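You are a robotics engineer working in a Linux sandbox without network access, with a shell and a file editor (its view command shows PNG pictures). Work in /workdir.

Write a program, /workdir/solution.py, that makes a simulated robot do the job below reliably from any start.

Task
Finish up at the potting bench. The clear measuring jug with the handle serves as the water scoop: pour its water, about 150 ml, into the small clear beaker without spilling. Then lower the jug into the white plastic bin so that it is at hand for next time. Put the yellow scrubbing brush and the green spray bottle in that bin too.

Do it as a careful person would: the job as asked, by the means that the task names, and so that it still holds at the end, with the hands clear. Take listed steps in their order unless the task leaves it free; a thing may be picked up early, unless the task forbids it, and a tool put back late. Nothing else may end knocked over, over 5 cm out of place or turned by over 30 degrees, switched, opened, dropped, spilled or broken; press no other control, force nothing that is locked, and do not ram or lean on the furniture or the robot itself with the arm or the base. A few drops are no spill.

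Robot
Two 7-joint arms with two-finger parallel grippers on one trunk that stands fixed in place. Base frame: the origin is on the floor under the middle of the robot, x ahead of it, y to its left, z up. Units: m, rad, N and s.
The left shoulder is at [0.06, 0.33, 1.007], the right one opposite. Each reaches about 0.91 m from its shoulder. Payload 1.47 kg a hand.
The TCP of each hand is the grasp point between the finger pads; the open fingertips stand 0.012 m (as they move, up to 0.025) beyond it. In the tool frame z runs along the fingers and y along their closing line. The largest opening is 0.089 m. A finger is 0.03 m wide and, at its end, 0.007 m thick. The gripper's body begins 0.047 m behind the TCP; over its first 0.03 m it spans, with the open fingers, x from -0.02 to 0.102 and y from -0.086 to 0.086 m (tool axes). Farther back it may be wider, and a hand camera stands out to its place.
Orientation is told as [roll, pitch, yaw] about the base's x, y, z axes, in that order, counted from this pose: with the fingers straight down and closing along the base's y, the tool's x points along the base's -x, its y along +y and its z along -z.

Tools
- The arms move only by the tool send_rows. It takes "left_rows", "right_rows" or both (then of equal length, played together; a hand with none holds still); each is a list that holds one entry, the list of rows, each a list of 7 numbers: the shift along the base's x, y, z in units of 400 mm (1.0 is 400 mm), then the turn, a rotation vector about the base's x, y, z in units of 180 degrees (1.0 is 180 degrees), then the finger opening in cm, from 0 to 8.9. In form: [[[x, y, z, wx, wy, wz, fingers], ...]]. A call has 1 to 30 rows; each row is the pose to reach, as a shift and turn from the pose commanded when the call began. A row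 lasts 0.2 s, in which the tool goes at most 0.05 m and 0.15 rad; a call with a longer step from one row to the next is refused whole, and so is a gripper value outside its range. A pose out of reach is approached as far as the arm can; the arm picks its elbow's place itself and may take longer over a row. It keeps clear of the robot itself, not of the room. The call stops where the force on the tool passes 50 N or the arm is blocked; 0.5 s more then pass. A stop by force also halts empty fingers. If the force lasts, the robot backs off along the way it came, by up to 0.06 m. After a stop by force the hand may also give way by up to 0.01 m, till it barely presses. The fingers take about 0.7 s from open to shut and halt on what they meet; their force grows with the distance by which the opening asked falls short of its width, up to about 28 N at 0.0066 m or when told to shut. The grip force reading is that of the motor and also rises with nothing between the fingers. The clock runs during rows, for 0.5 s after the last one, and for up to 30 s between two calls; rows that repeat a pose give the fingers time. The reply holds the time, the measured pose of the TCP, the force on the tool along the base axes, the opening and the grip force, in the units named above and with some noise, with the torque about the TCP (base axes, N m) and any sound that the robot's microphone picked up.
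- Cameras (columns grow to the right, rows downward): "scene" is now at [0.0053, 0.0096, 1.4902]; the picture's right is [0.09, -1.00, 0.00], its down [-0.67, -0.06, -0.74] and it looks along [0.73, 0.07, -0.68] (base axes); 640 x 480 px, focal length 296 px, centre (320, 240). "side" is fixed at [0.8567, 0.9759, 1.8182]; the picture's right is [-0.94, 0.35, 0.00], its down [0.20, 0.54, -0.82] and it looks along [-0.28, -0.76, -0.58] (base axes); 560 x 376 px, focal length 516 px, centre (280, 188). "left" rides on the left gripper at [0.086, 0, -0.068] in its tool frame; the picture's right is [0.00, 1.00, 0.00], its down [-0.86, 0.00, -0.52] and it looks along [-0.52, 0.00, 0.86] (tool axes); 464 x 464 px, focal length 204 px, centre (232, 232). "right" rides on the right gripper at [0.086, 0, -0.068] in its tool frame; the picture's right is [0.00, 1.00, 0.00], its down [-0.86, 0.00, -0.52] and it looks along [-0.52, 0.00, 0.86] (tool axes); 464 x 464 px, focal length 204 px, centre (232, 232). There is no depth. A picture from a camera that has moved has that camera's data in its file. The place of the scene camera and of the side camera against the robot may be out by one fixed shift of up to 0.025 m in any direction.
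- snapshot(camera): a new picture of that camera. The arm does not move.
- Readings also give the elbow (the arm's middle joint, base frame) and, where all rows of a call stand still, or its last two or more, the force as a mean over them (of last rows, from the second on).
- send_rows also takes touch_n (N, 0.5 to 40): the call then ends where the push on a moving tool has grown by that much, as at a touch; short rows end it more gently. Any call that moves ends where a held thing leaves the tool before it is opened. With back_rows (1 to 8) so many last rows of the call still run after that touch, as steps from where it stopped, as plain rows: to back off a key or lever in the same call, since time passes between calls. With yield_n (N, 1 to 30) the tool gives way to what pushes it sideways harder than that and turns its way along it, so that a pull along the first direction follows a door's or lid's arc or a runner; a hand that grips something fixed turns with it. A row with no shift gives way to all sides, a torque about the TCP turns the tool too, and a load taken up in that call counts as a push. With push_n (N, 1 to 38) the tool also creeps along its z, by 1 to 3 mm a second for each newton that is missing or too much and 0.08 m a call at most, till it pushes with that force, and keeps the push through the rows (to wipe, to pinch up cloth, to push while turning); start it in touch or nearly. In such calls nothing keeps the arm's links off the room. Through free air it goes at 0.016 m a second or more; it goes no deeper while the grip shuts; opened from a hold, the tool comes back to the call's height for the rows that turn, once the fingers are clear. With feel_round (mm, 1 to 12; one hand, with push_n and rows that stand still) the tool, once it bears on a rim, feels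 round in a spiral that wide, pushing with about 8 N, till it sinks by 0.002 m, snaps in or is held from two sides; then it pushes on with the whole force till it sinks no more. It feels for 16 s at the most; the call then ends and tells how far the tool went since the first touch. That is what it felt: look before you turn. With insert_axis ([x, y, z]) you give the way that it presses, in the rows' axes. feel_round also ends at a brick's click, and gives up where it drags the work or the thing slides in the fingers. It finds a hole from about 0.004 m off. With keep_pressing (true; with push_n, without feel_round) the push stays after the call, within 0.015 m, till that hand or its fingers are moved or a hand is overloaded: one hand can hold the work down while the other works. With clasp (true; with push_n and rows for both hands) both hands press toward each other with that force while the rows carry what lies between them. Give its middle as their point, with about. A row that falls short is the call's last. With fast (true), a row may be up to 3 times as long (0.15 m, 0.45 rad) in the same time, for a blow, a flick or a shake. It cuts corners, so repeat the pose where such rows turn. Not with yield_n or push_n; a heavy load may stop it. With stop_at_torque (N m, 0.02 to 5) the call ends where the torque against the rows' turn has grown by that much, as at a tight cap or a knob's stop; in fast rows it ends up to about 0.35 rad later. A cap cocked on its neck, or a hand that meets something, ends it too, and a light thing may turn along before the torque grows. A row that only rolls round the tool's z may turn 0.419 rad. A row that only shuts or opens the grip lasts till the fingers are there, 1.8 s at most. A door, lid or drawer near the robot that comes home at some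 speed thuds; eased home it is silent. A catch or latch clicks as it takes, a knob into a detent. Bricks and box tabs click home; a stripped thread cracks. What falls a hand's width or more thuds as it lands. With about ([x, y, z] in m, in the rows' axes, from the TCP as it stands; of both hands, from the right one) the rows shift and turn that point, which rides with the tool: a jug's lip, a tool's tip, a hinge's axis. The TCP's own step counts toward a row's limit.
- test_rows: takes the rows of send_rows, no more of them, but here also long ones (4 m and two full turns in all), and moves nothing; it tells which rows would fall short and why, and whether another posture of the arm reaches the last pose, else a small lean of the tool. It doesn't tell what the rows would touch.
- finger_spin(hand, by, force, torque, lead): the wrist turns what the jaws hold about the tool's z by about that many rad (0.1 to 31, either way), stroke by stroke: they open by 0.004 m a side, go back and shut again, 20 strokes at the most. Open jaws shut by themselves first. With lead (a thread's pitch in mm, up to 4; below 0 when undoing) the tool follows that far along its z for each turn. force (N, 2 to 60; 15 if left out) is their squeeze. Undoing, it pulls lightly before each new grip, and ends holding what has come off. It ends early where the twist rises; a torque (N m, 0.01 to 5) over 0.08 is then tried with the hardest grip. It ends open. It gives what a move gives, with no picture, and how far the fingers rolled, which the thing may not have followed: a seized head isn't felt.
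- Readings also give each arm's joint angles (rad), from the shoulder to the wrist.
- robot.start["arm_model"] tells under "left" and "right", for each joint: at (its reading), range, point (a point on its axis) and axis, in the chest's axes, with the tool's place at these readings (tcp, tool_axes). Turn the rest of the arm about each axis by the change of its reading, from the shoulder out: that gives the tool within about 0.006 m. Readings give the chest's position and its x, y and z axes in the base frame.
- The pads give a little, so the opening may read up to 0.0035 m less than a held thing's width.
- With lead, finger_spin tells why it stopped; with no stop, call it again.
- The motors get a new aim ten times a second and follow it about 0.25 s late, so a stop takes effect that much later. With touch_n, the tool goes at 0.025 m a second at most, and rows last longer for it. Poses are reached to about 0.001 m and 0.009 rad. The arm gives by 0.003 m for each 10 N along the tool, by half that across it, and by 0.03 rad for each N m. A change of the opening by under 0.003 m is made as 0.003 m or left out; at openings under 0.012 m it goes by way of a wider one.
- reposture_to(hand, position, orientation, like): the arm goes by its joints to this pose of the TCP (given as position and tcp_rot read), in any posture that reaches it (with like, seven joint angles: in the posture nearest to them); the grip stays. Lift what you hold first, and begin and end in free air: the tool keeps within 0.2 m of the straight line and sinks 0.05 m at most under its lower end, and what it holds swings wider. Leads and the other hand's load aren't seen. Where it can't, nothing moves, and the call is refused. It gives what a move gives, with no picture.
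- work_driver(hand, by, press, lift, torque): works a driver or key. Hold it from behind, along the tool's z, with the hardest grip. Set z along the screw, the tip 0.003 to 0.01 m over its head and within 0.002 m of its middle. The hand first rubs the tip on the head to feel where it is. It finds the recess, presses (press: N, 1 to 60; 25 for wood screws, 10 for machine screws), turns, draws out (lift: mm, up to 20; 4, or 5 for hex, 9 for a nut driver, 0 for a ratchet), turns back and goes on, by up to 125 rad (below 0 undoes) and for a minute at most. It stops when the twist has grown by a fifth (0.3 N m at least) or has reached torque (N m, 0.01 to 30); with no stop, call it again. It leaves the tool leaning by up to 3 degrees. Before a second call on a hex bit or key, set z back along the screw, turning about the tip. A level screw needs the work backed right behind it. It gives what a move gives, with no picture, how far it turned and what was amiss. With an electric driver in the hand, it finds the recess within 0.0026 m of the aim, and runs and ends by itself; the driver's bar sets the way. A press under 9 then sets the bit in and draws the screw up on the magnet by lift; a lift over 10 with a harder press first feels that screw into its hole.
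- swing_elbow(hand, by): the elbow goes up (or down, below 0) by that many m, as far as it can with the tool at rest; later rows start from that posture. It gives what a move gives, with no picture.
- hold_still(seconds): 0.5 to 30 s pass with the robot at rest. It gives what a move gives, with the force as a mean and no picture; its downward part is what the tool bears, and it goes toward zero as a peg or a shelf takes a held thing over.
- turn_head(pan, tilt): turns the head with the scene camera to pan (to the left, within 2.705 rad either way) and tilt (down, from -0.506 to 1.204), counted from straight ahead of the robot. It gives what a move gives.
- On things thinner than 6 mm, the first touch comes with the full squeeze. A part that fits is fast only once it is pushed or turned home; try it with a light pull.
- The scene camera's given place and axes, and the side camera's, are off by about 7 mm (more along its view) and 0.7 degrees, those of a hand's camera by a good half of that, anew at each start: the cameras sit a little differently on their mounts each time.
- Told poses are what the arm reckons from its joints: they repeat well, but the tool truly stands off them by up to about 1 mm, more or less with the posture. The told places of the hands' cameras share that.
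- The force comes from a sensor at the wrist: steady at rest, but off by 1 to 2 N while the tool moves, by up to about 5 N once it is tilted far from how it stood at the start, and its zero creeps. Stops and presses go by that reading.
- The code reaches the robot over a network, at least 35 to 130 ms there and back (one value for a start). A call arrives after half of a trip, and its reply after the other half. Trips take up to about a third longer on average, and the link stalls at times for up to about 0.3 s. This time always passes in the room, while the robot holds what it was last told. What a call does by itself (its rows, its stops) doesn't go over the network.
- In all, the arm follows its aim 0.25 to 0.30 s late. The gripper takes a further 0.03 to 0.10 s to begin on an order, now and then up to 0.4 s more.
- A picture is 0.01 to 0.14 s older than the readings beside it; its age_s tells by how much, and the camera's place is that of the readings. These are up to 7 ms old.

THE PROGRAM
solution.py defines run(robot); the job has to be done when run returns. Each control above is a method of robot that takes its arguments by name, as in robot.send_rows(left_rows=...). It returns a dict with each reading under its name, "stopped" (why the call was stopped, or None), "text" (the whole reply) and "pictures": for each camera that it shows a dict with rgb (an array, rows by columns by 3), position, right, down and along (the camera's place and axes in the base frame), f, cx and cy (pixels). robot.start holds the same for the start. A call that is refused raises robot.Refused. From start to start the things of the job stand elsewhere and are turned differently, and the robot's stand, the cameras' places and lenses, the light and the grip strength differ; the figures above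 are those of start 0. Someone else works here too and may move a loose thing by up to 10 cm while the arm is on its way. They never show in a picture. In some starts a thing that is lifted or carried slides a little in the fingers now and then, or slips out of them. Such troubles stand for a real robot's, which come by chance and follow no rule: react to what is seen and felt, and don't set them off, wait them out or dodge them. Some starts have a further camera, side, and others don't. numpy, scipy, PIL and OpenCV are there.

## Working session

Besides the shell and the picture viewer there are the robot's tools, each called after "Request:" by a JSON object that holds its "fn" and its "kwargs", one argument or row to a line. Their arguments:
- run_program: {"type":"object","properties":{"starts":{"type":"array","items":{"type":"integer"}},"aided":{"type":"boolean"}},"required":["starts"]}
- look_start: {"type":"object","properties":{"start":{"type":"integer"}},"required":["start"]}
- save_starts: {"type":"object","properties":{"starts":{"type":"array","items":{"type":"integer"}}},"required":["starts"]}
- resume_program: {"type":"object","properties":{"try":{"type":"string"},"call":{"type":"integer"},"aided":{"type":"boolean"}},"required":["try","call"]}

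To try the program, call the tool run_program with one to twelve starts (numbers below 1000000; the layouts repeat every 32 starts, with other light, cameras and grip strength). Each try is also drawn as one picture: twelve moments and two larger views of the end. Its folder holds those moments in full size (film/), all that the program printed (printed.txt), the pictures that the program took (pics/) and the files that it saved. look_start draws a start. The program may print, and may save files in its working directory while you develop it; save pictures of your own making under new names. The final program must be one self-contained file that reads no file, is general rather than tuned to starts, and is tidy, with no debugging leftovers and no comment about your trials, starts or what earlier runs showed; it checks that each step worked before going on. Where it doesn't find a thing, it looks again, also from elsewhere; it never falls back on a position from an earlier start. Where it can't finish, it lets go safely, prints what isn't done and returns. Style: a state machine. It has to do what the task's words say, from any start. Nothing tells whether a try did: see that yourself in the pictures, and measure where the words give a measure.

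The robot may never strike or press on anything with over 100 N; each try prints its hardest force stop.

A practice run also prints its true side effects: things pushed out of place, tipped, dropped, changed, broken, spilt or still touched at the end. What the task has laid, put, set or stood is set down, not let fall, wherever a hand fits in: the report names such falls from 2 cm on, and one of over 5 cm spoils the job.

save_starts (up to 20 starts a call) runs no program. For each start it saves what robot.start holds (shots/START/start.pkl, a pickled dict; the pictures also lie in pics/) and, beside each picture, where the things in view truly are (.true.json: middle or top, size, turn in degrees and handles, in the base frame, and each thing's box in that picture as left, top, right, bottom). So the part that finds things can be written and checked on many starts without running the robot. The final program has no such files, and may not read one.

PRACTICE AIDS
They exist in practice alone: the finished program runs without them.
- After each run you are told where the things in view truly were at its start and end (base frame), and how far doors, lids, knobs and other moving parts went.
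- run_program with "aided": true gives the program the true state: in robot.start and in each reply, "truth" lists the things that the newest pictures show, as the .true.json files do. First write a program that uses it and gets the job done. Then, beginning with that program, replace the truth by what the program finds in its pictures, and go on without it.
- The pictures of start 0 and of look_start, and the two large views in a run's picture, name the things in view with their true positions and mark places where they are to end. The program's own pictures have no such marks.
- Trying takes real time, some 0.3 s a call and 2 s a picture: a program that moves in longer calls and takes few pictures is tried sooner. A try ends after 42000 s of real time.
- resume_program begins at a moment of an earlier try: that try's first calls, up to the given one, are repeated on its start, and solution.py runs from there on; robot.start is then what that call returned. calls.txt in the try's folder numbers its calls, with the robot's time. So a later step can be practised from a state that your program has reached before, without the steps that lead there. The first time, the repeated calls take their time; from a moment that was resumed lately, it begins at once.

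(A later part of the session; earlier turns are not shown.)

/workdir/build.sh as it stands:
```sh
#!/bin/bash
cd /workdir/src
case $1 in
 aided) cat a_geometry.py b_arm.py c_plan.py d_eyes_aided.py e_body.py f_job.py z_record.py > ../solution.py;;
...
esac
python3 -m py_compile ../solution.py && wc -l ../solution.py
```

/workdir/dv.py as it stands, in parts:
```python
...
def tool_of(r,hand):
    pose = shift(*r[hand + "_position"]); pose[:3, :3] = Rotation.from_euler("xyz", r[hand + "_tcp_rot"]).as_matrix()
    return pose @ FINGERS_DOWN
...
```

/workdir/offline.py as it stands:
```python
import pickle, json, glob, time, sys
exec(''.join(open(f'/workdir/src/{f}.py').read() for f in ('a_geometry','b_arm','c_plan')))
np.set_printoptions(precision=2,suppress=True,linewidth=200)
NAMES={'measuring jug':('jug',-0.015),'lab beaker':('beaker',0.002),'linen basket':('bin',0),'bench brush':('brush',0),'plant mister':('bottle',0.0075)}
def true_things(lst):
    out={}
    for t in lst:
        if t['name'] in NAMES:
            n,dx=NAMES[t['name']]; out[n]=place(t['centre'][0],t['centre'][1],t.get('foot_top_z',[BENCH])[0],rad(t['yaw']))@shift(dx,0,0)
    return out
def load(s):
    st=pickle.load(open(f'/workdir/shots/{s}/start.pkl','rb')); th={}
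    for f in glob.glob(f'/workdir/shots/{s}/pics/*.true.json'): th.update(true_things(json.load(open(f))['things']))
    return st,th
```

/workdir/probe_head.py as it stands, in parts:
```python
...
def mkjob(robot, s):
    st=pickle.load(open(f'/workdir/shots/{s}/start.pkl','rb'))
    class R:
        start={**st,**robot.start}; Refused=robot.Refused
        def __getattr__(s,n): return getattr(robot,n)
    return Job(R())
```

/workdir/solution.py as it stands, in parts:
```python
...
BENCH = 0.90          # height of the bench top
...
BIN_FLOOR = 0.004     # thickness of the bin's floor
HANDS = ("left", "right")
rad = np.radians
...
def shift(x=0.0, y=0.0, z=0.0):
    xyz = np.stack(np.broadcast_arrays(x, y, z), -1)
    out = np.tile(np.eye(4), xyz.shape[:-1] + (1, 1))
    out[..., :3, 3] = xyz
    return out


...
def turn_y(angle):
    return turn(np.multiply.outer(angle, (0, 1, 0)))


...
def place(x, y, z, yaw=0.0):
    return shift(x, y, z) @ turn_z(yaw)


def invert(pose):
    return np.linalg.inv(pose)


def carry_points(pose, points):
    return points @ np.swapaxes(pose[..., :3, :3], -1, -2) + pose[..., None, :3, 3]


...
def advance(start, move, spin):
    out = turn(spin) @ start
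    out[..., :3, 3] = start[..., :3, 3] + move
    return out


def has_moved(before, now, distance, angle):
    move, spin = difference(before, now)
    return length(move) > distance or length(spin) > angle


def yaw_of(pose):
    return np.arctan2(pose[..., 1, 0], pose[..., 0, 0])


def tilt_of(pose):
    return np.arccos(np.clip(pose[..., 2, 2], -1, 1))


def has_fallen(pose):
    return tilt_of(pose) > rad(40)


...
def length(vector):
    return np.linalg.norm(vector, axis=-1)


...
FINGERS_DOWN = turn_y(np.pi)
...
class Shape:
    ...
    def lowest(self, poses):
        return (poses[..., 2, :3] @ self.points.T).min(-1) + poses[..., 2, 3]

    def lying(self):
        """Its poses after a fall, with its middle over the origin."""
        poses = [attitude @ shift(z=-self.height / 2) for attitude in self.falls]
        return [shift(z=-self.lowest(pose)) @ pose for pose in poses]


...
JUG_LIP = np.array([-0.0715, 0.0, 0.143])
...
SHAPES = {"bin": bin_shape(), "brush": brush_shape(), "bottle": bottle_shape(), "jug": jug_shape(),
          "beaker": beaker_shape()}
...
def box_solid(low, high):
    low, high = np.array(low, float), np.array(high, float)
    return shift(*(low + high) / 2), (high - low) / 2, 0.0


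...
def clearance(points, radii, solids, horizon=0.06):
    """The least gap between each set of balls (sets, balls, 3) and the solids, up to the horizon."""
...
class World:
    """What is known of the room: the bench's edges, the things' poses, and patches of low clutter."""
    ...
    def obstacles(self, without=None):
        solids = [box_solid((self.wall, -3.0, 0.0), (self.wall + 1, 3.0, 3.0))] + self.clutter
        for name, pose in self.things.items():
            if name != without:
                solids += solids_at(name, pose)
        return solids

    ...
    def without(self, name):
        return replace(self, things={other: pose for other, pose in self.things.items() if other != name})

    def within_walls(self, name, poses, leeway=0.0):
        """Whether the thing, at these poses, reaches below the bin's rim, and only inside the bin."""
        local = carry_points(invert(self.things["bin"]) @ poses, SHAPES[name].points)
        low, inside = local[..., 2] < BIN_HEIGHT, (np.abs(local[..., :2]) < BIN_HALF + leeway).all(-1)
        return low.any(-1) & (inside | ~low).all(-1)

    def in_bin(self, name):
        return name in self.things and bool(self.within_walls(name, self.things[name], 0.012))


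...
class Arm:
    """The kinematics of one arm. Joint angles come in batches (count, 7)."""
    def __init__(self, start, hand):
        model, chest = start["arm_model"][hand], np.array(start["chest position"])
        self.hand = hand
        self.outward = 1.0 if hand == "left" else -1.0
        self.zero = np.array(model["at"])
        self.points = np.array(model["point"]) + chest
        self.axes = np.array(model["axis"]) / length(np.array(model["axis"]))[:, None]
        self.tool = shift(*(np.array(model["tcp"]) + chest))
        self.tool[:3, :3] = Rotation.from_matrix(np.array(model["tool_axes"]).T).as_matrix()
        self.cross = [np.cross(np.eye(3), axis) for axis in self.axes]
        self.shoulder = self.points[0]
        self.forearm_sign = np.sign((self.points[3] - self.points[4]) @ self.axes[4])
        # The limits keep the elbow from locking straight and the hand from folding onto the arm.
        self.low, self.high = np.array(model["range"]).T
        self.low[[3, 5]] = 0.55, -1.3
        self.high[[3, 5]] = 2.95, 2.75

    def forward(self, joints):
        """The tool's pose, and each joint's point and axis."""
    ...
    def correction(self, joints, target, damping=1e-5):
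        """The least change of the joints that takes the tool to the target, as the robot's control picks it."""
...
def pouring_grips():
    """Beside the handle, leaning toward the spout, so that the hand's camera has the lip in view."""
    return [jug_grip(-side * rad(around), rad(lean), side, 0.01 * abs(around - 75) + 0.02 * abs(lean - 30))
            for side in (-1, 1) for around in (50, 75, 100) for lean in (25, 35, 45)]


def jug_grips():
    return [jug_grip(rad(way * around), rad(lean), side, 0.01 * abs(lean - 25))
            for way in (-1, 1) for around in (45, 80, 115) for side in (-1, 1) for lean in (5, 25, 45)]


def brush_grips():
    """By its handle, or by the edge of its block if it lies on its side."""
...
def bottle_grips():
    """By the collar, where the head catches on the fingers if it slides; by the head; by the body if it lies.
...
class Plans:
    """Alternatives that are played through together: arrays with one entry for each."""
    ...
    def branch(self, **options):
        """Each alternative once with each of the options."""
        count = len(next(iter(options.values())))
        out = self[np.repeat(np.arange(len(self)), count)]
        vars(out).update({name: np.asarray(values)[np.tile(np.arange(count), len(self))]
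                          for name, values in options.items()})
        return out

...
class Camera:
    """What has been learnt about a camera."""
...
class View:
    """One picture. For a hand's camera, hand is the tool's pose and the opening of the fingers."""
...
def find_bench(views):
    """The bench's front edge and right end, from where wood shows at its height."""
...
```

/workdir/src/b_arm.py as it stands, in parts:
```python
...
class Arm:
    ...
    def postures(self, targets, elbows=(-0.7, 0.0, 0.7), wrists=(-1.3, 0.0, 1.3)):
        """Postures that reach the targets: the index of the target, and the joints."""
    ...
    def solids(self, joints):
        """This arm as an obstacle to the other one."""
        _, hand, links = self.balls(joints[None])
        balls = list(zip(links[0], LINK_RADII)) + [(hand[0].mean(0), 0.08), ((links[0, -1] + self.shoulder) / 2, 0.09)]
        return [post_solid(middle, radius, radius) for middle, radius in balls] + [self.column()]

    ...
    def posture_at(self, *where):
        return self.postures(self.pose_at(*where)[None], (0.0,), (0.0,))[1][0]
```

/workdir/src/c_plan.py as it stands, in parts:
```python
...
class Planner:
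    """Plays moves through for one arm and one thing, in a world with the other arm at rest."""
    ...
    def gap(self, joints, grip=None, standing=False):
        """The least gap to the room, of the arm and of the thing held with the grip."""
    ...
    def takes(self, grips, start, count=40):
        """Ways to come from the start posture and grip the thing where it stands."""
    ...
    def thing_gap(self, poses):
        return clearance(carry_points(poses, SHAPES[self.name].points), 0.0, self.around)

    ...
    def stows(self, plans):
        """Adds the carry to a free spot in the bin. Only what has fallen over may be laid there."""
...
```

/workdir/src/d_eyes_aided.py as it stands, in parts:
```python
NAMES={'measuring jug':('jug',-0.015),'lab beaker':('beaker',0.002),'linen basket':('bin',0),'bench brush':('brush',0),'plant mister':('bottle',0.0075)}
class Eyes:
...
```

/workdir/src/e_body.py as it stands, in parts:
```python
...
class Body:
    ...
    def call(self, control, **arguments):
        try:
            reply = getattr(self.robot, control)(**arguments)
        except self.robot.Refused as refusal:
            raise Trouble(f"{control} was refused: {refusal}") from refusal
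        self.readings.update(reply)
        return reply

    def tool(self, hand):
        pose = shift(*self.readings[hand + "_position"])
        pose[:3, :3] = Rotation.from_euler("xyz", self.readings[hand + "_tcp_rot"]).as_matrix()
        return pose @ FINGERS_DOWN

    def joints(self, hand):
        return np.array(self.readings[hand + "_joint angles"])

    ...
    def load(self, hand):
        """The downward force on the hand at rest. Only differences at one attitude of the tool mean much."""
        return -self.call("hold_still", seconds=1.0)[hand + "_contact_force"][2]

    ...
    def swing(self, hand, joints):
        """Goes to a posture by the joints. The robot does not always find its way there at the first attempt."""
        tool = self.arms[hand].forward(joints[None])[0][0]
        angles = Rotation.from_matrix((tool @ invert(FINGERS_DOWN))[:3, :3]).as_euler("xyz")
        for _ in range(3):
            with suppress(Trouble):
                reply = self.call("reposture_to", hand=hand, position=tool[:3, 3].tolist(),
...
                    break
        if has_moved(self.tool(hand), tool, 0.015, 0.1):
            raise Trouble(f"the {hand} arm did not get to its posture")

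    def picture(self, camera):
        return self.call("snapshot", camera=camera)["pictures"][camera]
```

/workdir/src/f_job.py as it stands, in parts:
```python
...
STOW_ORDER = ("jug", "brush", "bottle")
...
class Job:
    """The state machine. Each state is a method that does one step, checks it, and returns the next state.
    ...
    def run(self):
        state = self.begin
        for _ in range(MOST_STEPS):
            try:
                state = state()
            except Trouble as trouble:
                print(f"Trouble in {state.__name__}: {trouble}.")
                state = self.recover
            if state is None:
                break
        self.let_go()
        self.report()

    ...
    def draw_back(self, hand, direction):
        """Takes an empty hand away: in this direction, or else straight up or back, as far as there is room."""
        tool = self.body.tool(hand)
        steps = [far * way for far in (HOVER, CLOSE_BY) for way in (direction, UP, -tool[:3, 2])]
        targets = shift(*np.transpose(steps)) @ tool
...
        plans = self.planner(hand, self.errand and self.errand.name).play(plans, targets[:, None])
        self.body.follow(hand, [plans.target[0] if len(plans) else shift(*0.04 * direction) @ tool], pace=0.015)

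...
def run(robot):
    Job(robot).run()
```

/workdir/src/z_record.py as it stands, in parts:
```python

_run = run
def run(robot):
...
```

```bash
cd /workdir && python3 - <<'EOF'
p='src/e_body.py'; s=open(p).read()
s=s.replace('''            with suppress(Trouble):
                self.call("reposture_to", hand=hand, position=tool[:3, 3].tolist(), orientation=angles.tolist(),
                          like=joints.tolist())
            if self.readings.get("stopped") or np.abs(self.joints(hand) - joints).max() < 0.5:
                break
''','''            with suppress(Trouble):
                reply = self.call("reposture_to", hand=hand, position=tool[:3, 3].tolist(),
                                  orientation=angles.tolist(), like=joints.tolist())
                if reply["stopped"] or np.abs(self.joints(hand) - joints).max() < 0.5:
                    break
''')
open(p,'w').write(s)
p='src/f_job.py'; s=open(p).read()
s=s.replace('''        plans = Plans(cost=np.zeros(len(steps)), target=targets, joints=np.tile(self.body.joints(hand), (len(steps), 1)))
''','''        plans = Plans(cost=np.zeros(1), joints=self.body.joints(hand)[None]).branch(target=targets)
''')
open(p,'w').write(s)
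EOF
./build.sh; cat > fake.py <<'EOF'
"""Offline stand-in: kinematics + perfect eyes + injected troubles. usage: fake.py TROUBLE_LEVEL seeds..."""
import sys, pickle, json, glob, time, traceback
exec(open('/workdir/solution.py').read().split('_run = run')[0])
NAMES={'measuring jug':('jug',-0.015),'lab beaker':('beaker',0.002),'linen basket':('bin',0),'bench brush':('brush',0),'plant mister':('bottle',0.0075)}
def load(s):
    st=pickle.load(open(f'/workdir/shots/{s}/start.pkl','rb')); th={}
    for f in glob.glob(f'/workdir/shots/{s}/pics/*.true.json'):
        for t in json.load(open(f))['things']:
            if t['name'] in NAMES:
                n,dx=NAMES[t['name']]; th[n]=place(t['centre'][0],t['centre'][1],BENCH,rad(t['yaw']))@shift(dx,0,0)
    return st,th
FRONT=pickle.load(open('/workdir/v/front.pkl','rb'))
class Fake:
    class Refused(Exception): pass
    def __init__(s,seed,level):
        s.start,s.th=load(seed%32); s.front=FRONT[seed%32]; s.rng=np.random.default_rng(seed); s.level=level
        s.arms={h:Arm(s.start,h) for h in HANDS}; s.q={h:np.array(s.start[h+'_joint angles']) for h in HANDS}
        s.w={h:0.0888 for h in HANDS}; s.held=None; s.water=1.5; s.ev=[]; s.n=0; s.rows=0; s.pics=0; s.min_gap=(1,'')
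        s.budget={'slide':3,'slip':1,'move':1}
    def tool(s,h): return s.arms[h].forward(s.q[h][None])[0][0]
    def world(s): return World(s.front,-0.65,dict(s.th),[])
    def floor(s,n): return BENCH+BIN_FLOOR*s.world().within_walls(n,s.th[n],0.01)
    def reply(s,stopped=None):
        r={'stopped':stopped,'time_s':0}; s.n+=1
        for h in HANDS:
            T=s.tool(h); f=0
            if s.held and s.held[1]==h:
                n=s.held[0]; f=-{'jug':1.7+s.water,'brush':1.5,'bottle':5}[n]+5000*max(0,s.floor(n)-SHAPES[n].lowest(s.th[n]))
            r.update({h+'_position':T[:3,3],h+'_tcp_rot':Rotation.from_matrix((T@invert(FINGERS_DOWN))[:3,:3]).as_euler('xyz'),h+'_joint angles':s.q[h].copy(),h+'_width':s.w[h],h+'_contact_force':[0,0,f]})
        return r
    def turn_head(s,**k): return s.reply()
    def hold_still(s,**k): return s.reply()
    def snapshot(s,camera): s.pics+=1; return {'pictures':{camera:None},'stopped':None}
    def reposture_to(s,hand,position,orientation,like):
        if s.rng.random()<0.03*s.level: raise s.Refused('no way')
        s.q[hand]=np.array(like); return s.reply()
    def chance(s,kind,p):
        if s.budget[kind]>0 and s.rng.random()<p*s.level: s.budget[kind]-=1; return True
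    def free(s,n,P):
        w=s.world(); pts=carry_points(P,SHAPES[n].points)
        return clearance(pts[None],0.0,w.obstacles(without=n))[0]>0.004 and pts[:,0].min()>s.front
    def drop(s,n):
        P=s.th[n]; c=carry_points(P,SHAPES[n].middle)[0]; lie=s.rng.random()<0.6 and not (n=='jug' and s.water>0)
        for k in range(500):
            Q=place(*(c[:2]+s.rng.normal(0,0.01+0.0005*k,2)),BENCH,s.rng.uniform(-3.14,3.14) if lie else yaw_of(P))
            if lie: Q=Q@SHAPES[n].lying()[s.rng.integers(2)]
            if s.free(n,Q) and (s.world().within_walls(n,Q) or not s.world().within_walls(n,Q,0.06)): break
        s.th[n]=Q; s.ev.append(f'SLIP {n}{" lying" if lie else ""}{" in bin" if s.world().in_bin(n) else ""}')
    def send_rows(s,left_rows=None,right_rows=None,touch_n=None):
        h='left' if left_rows else 'right'; rows=np.array((left_rows or right_rows)[0]); T0=s.tool(h); arm=s.arms[h]
        assert 1<=len(rows)<=30; steps=np.diff(np.vstack([np.zeros(6),rows[:,:6]]),axis=0)
        if length(steps[:,:3]).max()*0.4>0.05 or length(steps[:,3:]).max()*np.pi>0.19: s.ev.append('LONG ROW'); raise s.Refused('long row')
        for row in rows:
            s.rows+=1; T=advance(T0,row[:3]*0.4,row[3:6]*np.pi)
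            for _ in range(3): s.q[h]=np.clip(s.q[h]+np.clip(arm.correction(s.q[h][None],T[None])[0][0],-0.4,0.4),*np.array(s.start['arm_model'][h]['range']).T)
            T=s.tool(h); f=row[6]/100
            if s.held and s.held[1]==h:
                n,_,hold=s.held
                if f>s.w[h]:
                    s.held=None; s.w[h]=f; gap=SHAPES[n].lowest(s.th[n])-s.floor(n)
                    if gap>0.003: s.ev.append(f'FALL {n} {gap:.3f}')
                    P=s.th[n]
                    if not has_fallen(P): s.th[n]=place(P[0,3],P[1,3],s.floor(n),yaw_of(P))
                    continue
                s.th[n]=T@invert(hold); low=SHAPES[n].lowest(s.th[n])-s.floor(n)
                if n=='jug' and tilt_of(s.th[n])>rad(80) and s.water and not has_fallen(s.picked):
                    s.water=0; off=length((carry_points(s.th[n],JUG_LIP[None])[0]-s.th['beaker'][:3,3])[:2])
                    if off>0.03: s.ev.append(f'SPILL {off:.3f}')
                if low>0.02 and s.chance('slide',0.004):
                    d=min(low,s.rng.choice([0.005,0.008,0.02])); s.held=(n,h,shift(*s.picked[2,:3]*d)@hold@turn_y(s.rng.normal(0,0.06 if n=='jug' else 0.02))); s.th[n]=T@invert(s.held[2]); s.ev.append(f'slide {n} {d:.3f}')
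                if low>0.02 and tilt_of(s.th[n])<rad(25) and s.chance('slip',0.005):
                    s.held=None; s.w[h]=0; s.drop(n); return s.reply('the held thing left the tool')
                if touch_n and low<0: return s.reply('touch')
            else:
                s.w[h]=f
                if f==0:
                    for n,gs in (('jug',jug_grips()+pouring_grips()),('brush',brush_grips()),('bottle',bottle_grips())):
                        for g in gs:
                            if not s.held and not has_moved(s.th[n]@g.tool,T,0.008,0.1): s.held=(n,h,invert(s.th[n])@T); s.w[h]=g.width; s.picked=s.th[n]
            if s.chance('move',0.002):
                n=s.rng.choice(list(s.th)); w=s.world()
                if not (s.held and s.held[0]==n) and (n=='bin' or not w.in_bin(n)) and length(s.th[n][:3,3]-T[:3,3])>0.16 and not (n=='beaker' and tilt_of(s.th['jug'])>rad(50)):
                    inside=[m for m in s.th if m!='bin' and w.in_bin(m)] if n=='bin' else []
                    for _ in range(30):
                        a=s.rng.uniform(0,6.3); D=shift(0.08*np.cos(a),0.08*np.sin(a))
                        pts=carry_points(D@s.th[n],SHAPES[n].points); o=w
                        for m in inside: o=o.without(m)
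                        if clearance(pts[None],0.0,o.obstacles(without=n))[0]>0.02 and pts[:,0].min()>s.front and not(s.held and s.held[0] in inside):
                            for m in [n]+inside: s.th[m]=D@s.th[m]
                            s.ev.append(f'move {n}'); break
        return s.reply()
class Eyes:
    def __init__(s,body): s.body=body
    def look(s,*names): return [s.body.picture(n) for n in names or range(3)]
    def get_bearings(s,views): return replace(R.world(),clutter=[box_solid((R.front+0.15,0.5,0.9),(R.front+0.45,0.75,0.94))])
class Finder:
    def __init__(s,name,views,world,look=None): s.name=name
    def near(s,pose): return R.th[s.name]
    def around(s,pose): return R.th[s.name] if length((pose-R.th[s.name])[:2,3])<0.14 and has_fallen(pose)==has_fallen(R.th[s.name]) else None
    def anywhere(s,may_lie): return R.th[s.name]
    def hold_in(s,tool,hold,play,up): return R.held[2] if R.held and has_moved(hold,R.held[2],0.003,0.03) else hold
import io, contextlib
for seed in map(int,sys.argv[2:]):
    R=Fake(seed,float(sys.argv[1])); t0=time.time(); out=io.StringIO(); job=Job(R)
    with contextlib.redirect_stdout(out):
        try: job.run()
        except Exception: print('CRASH',traceback.format_exc())
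    w=R.world(); ok=all(w.in_bin(n) for n in STOW_ORDER) and R.water==0
    lines=[l.replace('Trouble in ','')[:70] if 'Trouble' in l else l for l in out.getvalue().splitlines() if not l.startswith('Done')]
    print(seed,'OK' if ok else 'FAIL',list(job.grips_taken.values()),['lying '+n for n in STOW_ORDER if has_fallen(R.th[n])],R.ev,f'calls {R.n} rows {R.rows} pics {R.pics} {time.time()-t0:.0f}s',*lines[:14],sep=' ',flush=True)
EOF
cat > t2.py <<'EOF'
from dv import *
F={}
for s in range(32):
    st,th=load(s); C={c:Camera() for c in ('scene',)+HANDS}
    V=[View(st['pictures'][c],C[c],None if c=='scene' else (tool_of(st,c),st[c+'_width'])) for c in C]
    F[s]=float(find_bench(V)[0])
print(F); pickle.dump(F,open('v/front.pkl','wb'))
EOF
python3 t2.py; export OMP_NUM_THREADS=1; (timeout 560 python3 fake.py 0 $(seq 0 15) > v/o0.txt 2>&1 & timeout 560 python3 fake.py 0 $(seq 16 31) > v/o1.txt 2>&1; wait); cat v/o0.txt v/o1.txt
```

```text
1853 ../solution.py
{0: 0.3380000000000002, 1: 0.39400000000000024, 2: 0.3420000000000002, 3: 0.29400000000000015, 4: 0.39000000000000024, 5: 0.29000000000000015, 6: 0.3380000000000002, 7: 0.38200000000000023, 8: 0.3420000000000002, 9: 0.29400000000000015, 10: 0.3420000000000002, 11: 0.38600000000000023, 12: 0.3380000000000002, 13: 0.3380000000000002, 14: 0.3380000000000002, 15: 0.3460000000000002, 16: 0.3420000000000002, 17: 0.3420000000000002, 18: 0.3420000000000002, 19: 0.3300000000000002, 20: 0.29800000000000015, 21: 0.39400000000000024, 22: 0.29000000000000015, 23: 0.23800000000000007, 24: 0.29400000000000015, 25: 0.3340000000000002, 26: 0.3300000000000002, 27: 0.3420000000000002, 28: 0.38200000000000023, 29: 0.3460000000000002, 30: 0.3460000000000002, 31: 0.3420000000000002}
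0 OK [1, 1, 1] [] [] calls 85 rows 484 pics 48 27s
1 OK [1, 1, 1] [] [] calls 85 rows 474 pics 48 28s
2 OK [1, 1, 1] [] [] calls 86 rows 479 pics 48 16s
3 OK [1, 1, 1] [] [] calls 87 rows 474 pics 48 31s
4 OK [1, 1, 1] [] [] calls 85 rows 491 pics 48 11s
5 OK [1, 1, 1] [] [] calls 86 rows 494 pics 48 31s
6 OK [1, 1, 1] [] [] calls 85 rows 471 pics 48 33s
7 OK [1, 1, 1] [] [] calls 86 rows 470 pics 48 25s
8 OK [1, 1, 1] [] [] calls 87 rows 493 pics 48 11s
9 OK [1, 1, 1] [] [] calls 85 rows 463 pics 48 25s
10 OK [2, 1, 1] [] [] calls 111 rows 554 pics 59 31s
11 OK [1, 1, 1] [] [] calls 87 rows 487 pics 48 11s
12 OK [1, 1, 1] [] [] calls 85 rows 497 pics 48 32s
13 OK [1, 1, 1] [] [] calls 88 rows 489 pics 48 30s
14 OK [1, 1, 1] [] [] calls 86 rows 489 pics 48 30s
15 OK [1, 1, 1] [] [] calls 85 rows 492 pics 48 23s
16 OK [1, 1, 1] [] [] calls 85 rows 478 pics 48 27s
17 FAIL [1, 0, 1] [] [] calls 62 rows 377 pics 37 15s Not done: the brush is not in the bin (no hand could take it there).
18 OK [1, 1, 1] [] [] calls 84 rows 476 pics 48 25s
19 OK [1, 1, 1] [] [] calls 89 rows 507 pics 48 30s
20 OK [1, 1, 1] [] [] calls 84 rows 465 pics 48 28s
21 OK [1, 1, 1] [] [] calls 85 rows 490 pics 48 20s
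22 OK [1, 1, 1] [] [] calls 86 rows 482 pics 48 23s
23 OK [1, 1, 1] [] [] calls 85 rows 492 pics 48 28s
24 OK [1, 1, 1] [] [] calls 87 rows 490 pics 48 32s
25 OK [1, 1, 1] [] [] calls 87 rows 480 pics 48 25s
26 OK [1, 1, 1] [] [] calls 87 rows 496 pics 48 17s
27 OK [1, 1, 1] [] [] calls 87 rows 481 pics 48 22s
28 OK [1, 1, 1] [] [] calls 85 rows 491 pics 48 24s
29 OK [1, 1, 1] [] [] calls 85 rows 467 pics 48 26s
30 OK [1, 1, 1] [] [] calls 84 rows 475 pics 48 24s
31 FAIL [1, 1, 0] [] [] calls 62 rows 374 pics 37 19s Not done: the spray bottle is not in the bin (no hand could take it there).
```

```bash
cd /workdir && cat > t2.py <<'EOF'
from offline import *
FRONT=pickle.load(open('/workdir/v/front.pkl','rb'))
for s,n,gs in ((17,'brush',brush_grips()),(31,'bottle',bottle_grips())):
    st,th=load(s); arms={h:Arm(st,h) for h in HANDS}; w=World(FRONT[s],-0.65,th,[])
    print(s,FRONT[s],{k:(np.round(v[:2,3],3),round(np.degrees(yaw_of(v)))) for k,v in th.items()})
    park={h:arms[h].posture_at(0.30, 0.58, 1.28, -0.55, 0.9) for h in HANDS}
    look={h:arms[h].posture_at(0.33, 0.30, 1.29, -0.25, 0.85) for h in HANDS}
    for h in HANDS:
        o=HANDS[h=='left']; p=Planner(arms[h],w.without('jug'),arms[o].solids(park[o]),n)
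        tools=np.array([g.tool for g in gs]); idx,j=arms[h].postures(th[n]@tools)
        print(h,'ik',sorted(set(idx.tolist())),'thing gap',p.thing_gap(th[n][None]))
        if len(idx):
            g=p.gap(j,standing=True); print('  gaps',{int(i):round(float(g[idx==i].max()),3) for i in set(idx)})
        a=p.takes(gs,look[h],8); print('  takes',a.choice, 'stows',len(p.stows(a)))
EOF
python3 t2.py
```

```text
17 0.3420000000000002 {'jug': (array([0.41, 0.27]), -71), 'beaker': (array([ 0.41, -0.09]), 139), 'bin': (array([ 0.71, -0.16]), 178), 'brush': (array([ 0.5 , -0.25]), 81), 'bottle': (array([0.6 , 0.26]), -154)}
left ik [2, 3, 4, 5, 16, 17, 18, 19, 20] thing gap [0.02]
  gaps {2: 0.004, 3: 0.001, 4: -0.002, 5: 0.004, 16: -0.059, 17: -0.059, 18: -0.058, 19: -0.059, 20: -0.059}
  takes [] stows 0
right ik [0, 1, 2, 3, 4, 5, 6, 7, 8, 9, 15, 16, 17, 18, 21] thing gap [0.02]
  gaps {0: 0.006, 1: 0.005, 2: 0.004, 3: 0.001, 4: -0.002, 5: 0.004, 6: 0.005, 7: 0.006, 8: 0.006, 9: 0.003, 15: -0.06, 16: -0.06, 17: -0.059, 18: -0.058, 21: -0.058}
  takes [] stows 0
31 0.3420000000000002 {'jug': (array([0.41, 0.18]), -25), 'beaker': (array([ 0.45, -0.04]), 46), 'bin': (array([ 0.7, -0.1]), -90), 'brush': (array([ 0.41, -0.2 ]), -170), 'bottle': (array([0.86, 0.15]), -68)}
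left ik [3, 20, 21, 22, 23, 24, 25, 26, 27] thing gap [0.06]
  gaps {3: 0.027, 20: -0.023, 21: -0.036, 22: -0.056, 23: -0.088, 24: -0.006, 25: -0.036, 26: -0.056, 27: -0.088}
  takes [3 3 3 3 3 3] stows 200
right ik [] thing gap [0.06]
  takes [] stows 0
```

```bash
cd /workdir && ls && cat build.sh && wc -l *.py | tail -50 && cat a_geometry.py
```

```text
__pycache__
after.py
an1.py
an2.py
base.py
build.sh
c1.py
c2.py
c3.py
c4.py
c5.py
col.py
dv.py
e1.py
e2.py
e3.py
e4.py
e5.py
e6.py
fake.py
g1.py
g2.py
ld.py
mont.py
offline.py
old
op1.py
p_pour.py
pics
probe2.py
probe_head.py
rect.py
runs
seq.py
shots
solution.py
src
start0
summ.py
t1.py
t2.py
t3.py
trace.py
v
v3.py
watch.py
#!/bin/bash
cd /workdir/src
case $1 in
 aided) cat a_geometry.py b_arm.py c_plan.py d_eyes_aided.py e_body.py f_job.py z_record.py > ../solution.py;;
 record) cat a_geometry.py b_arm.py c_plan.py e_body.py d_eyes.py f_job.py z_record.py > ../solution.py;;
 *) cat a_geometry.py b_arm.py c_plan.py e_body.py d_eyes.py f_job.py > ../solution.py;;
esac
python3 -m py_compile ../solution.py && wc -l ../solution.py
    13 after.py
    15 an1.py
    10 an2.py
    65 base.py
    21 c1.py
    13 c2.py
    12 c3.py
    24 c4.py
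    37 c5.py
    31 col.py
    62 dv.py
     7 e1.py
    16 e2.py
    20 e3.py
    14 e4.py
    13 e5.py
    21 e6.py
   110 fake.py
    33 g1.py
    35 g2.py
     7 ld.py
    14 mont.py
    14 offline.py
    30 op1.py
    13 p_pour.py
    15 probe2.py
     7 probe_head.py
    19 rect.py
    10 seq.py
  1853 solution.py
    10 summ.py
    46 t1.py
    14 t2.py
    15 t3.py
     7 trace.py
    10 v3.py
    22 watch.py
  2678 totalcat: a_geometry.py: No such file or directory
```

```bash
cd /workdir && cat b_arm.py c_plan.py
```

```text
cat: b_arm.py: No such file or directory
cat: c_plan.py: No such file or directory
```

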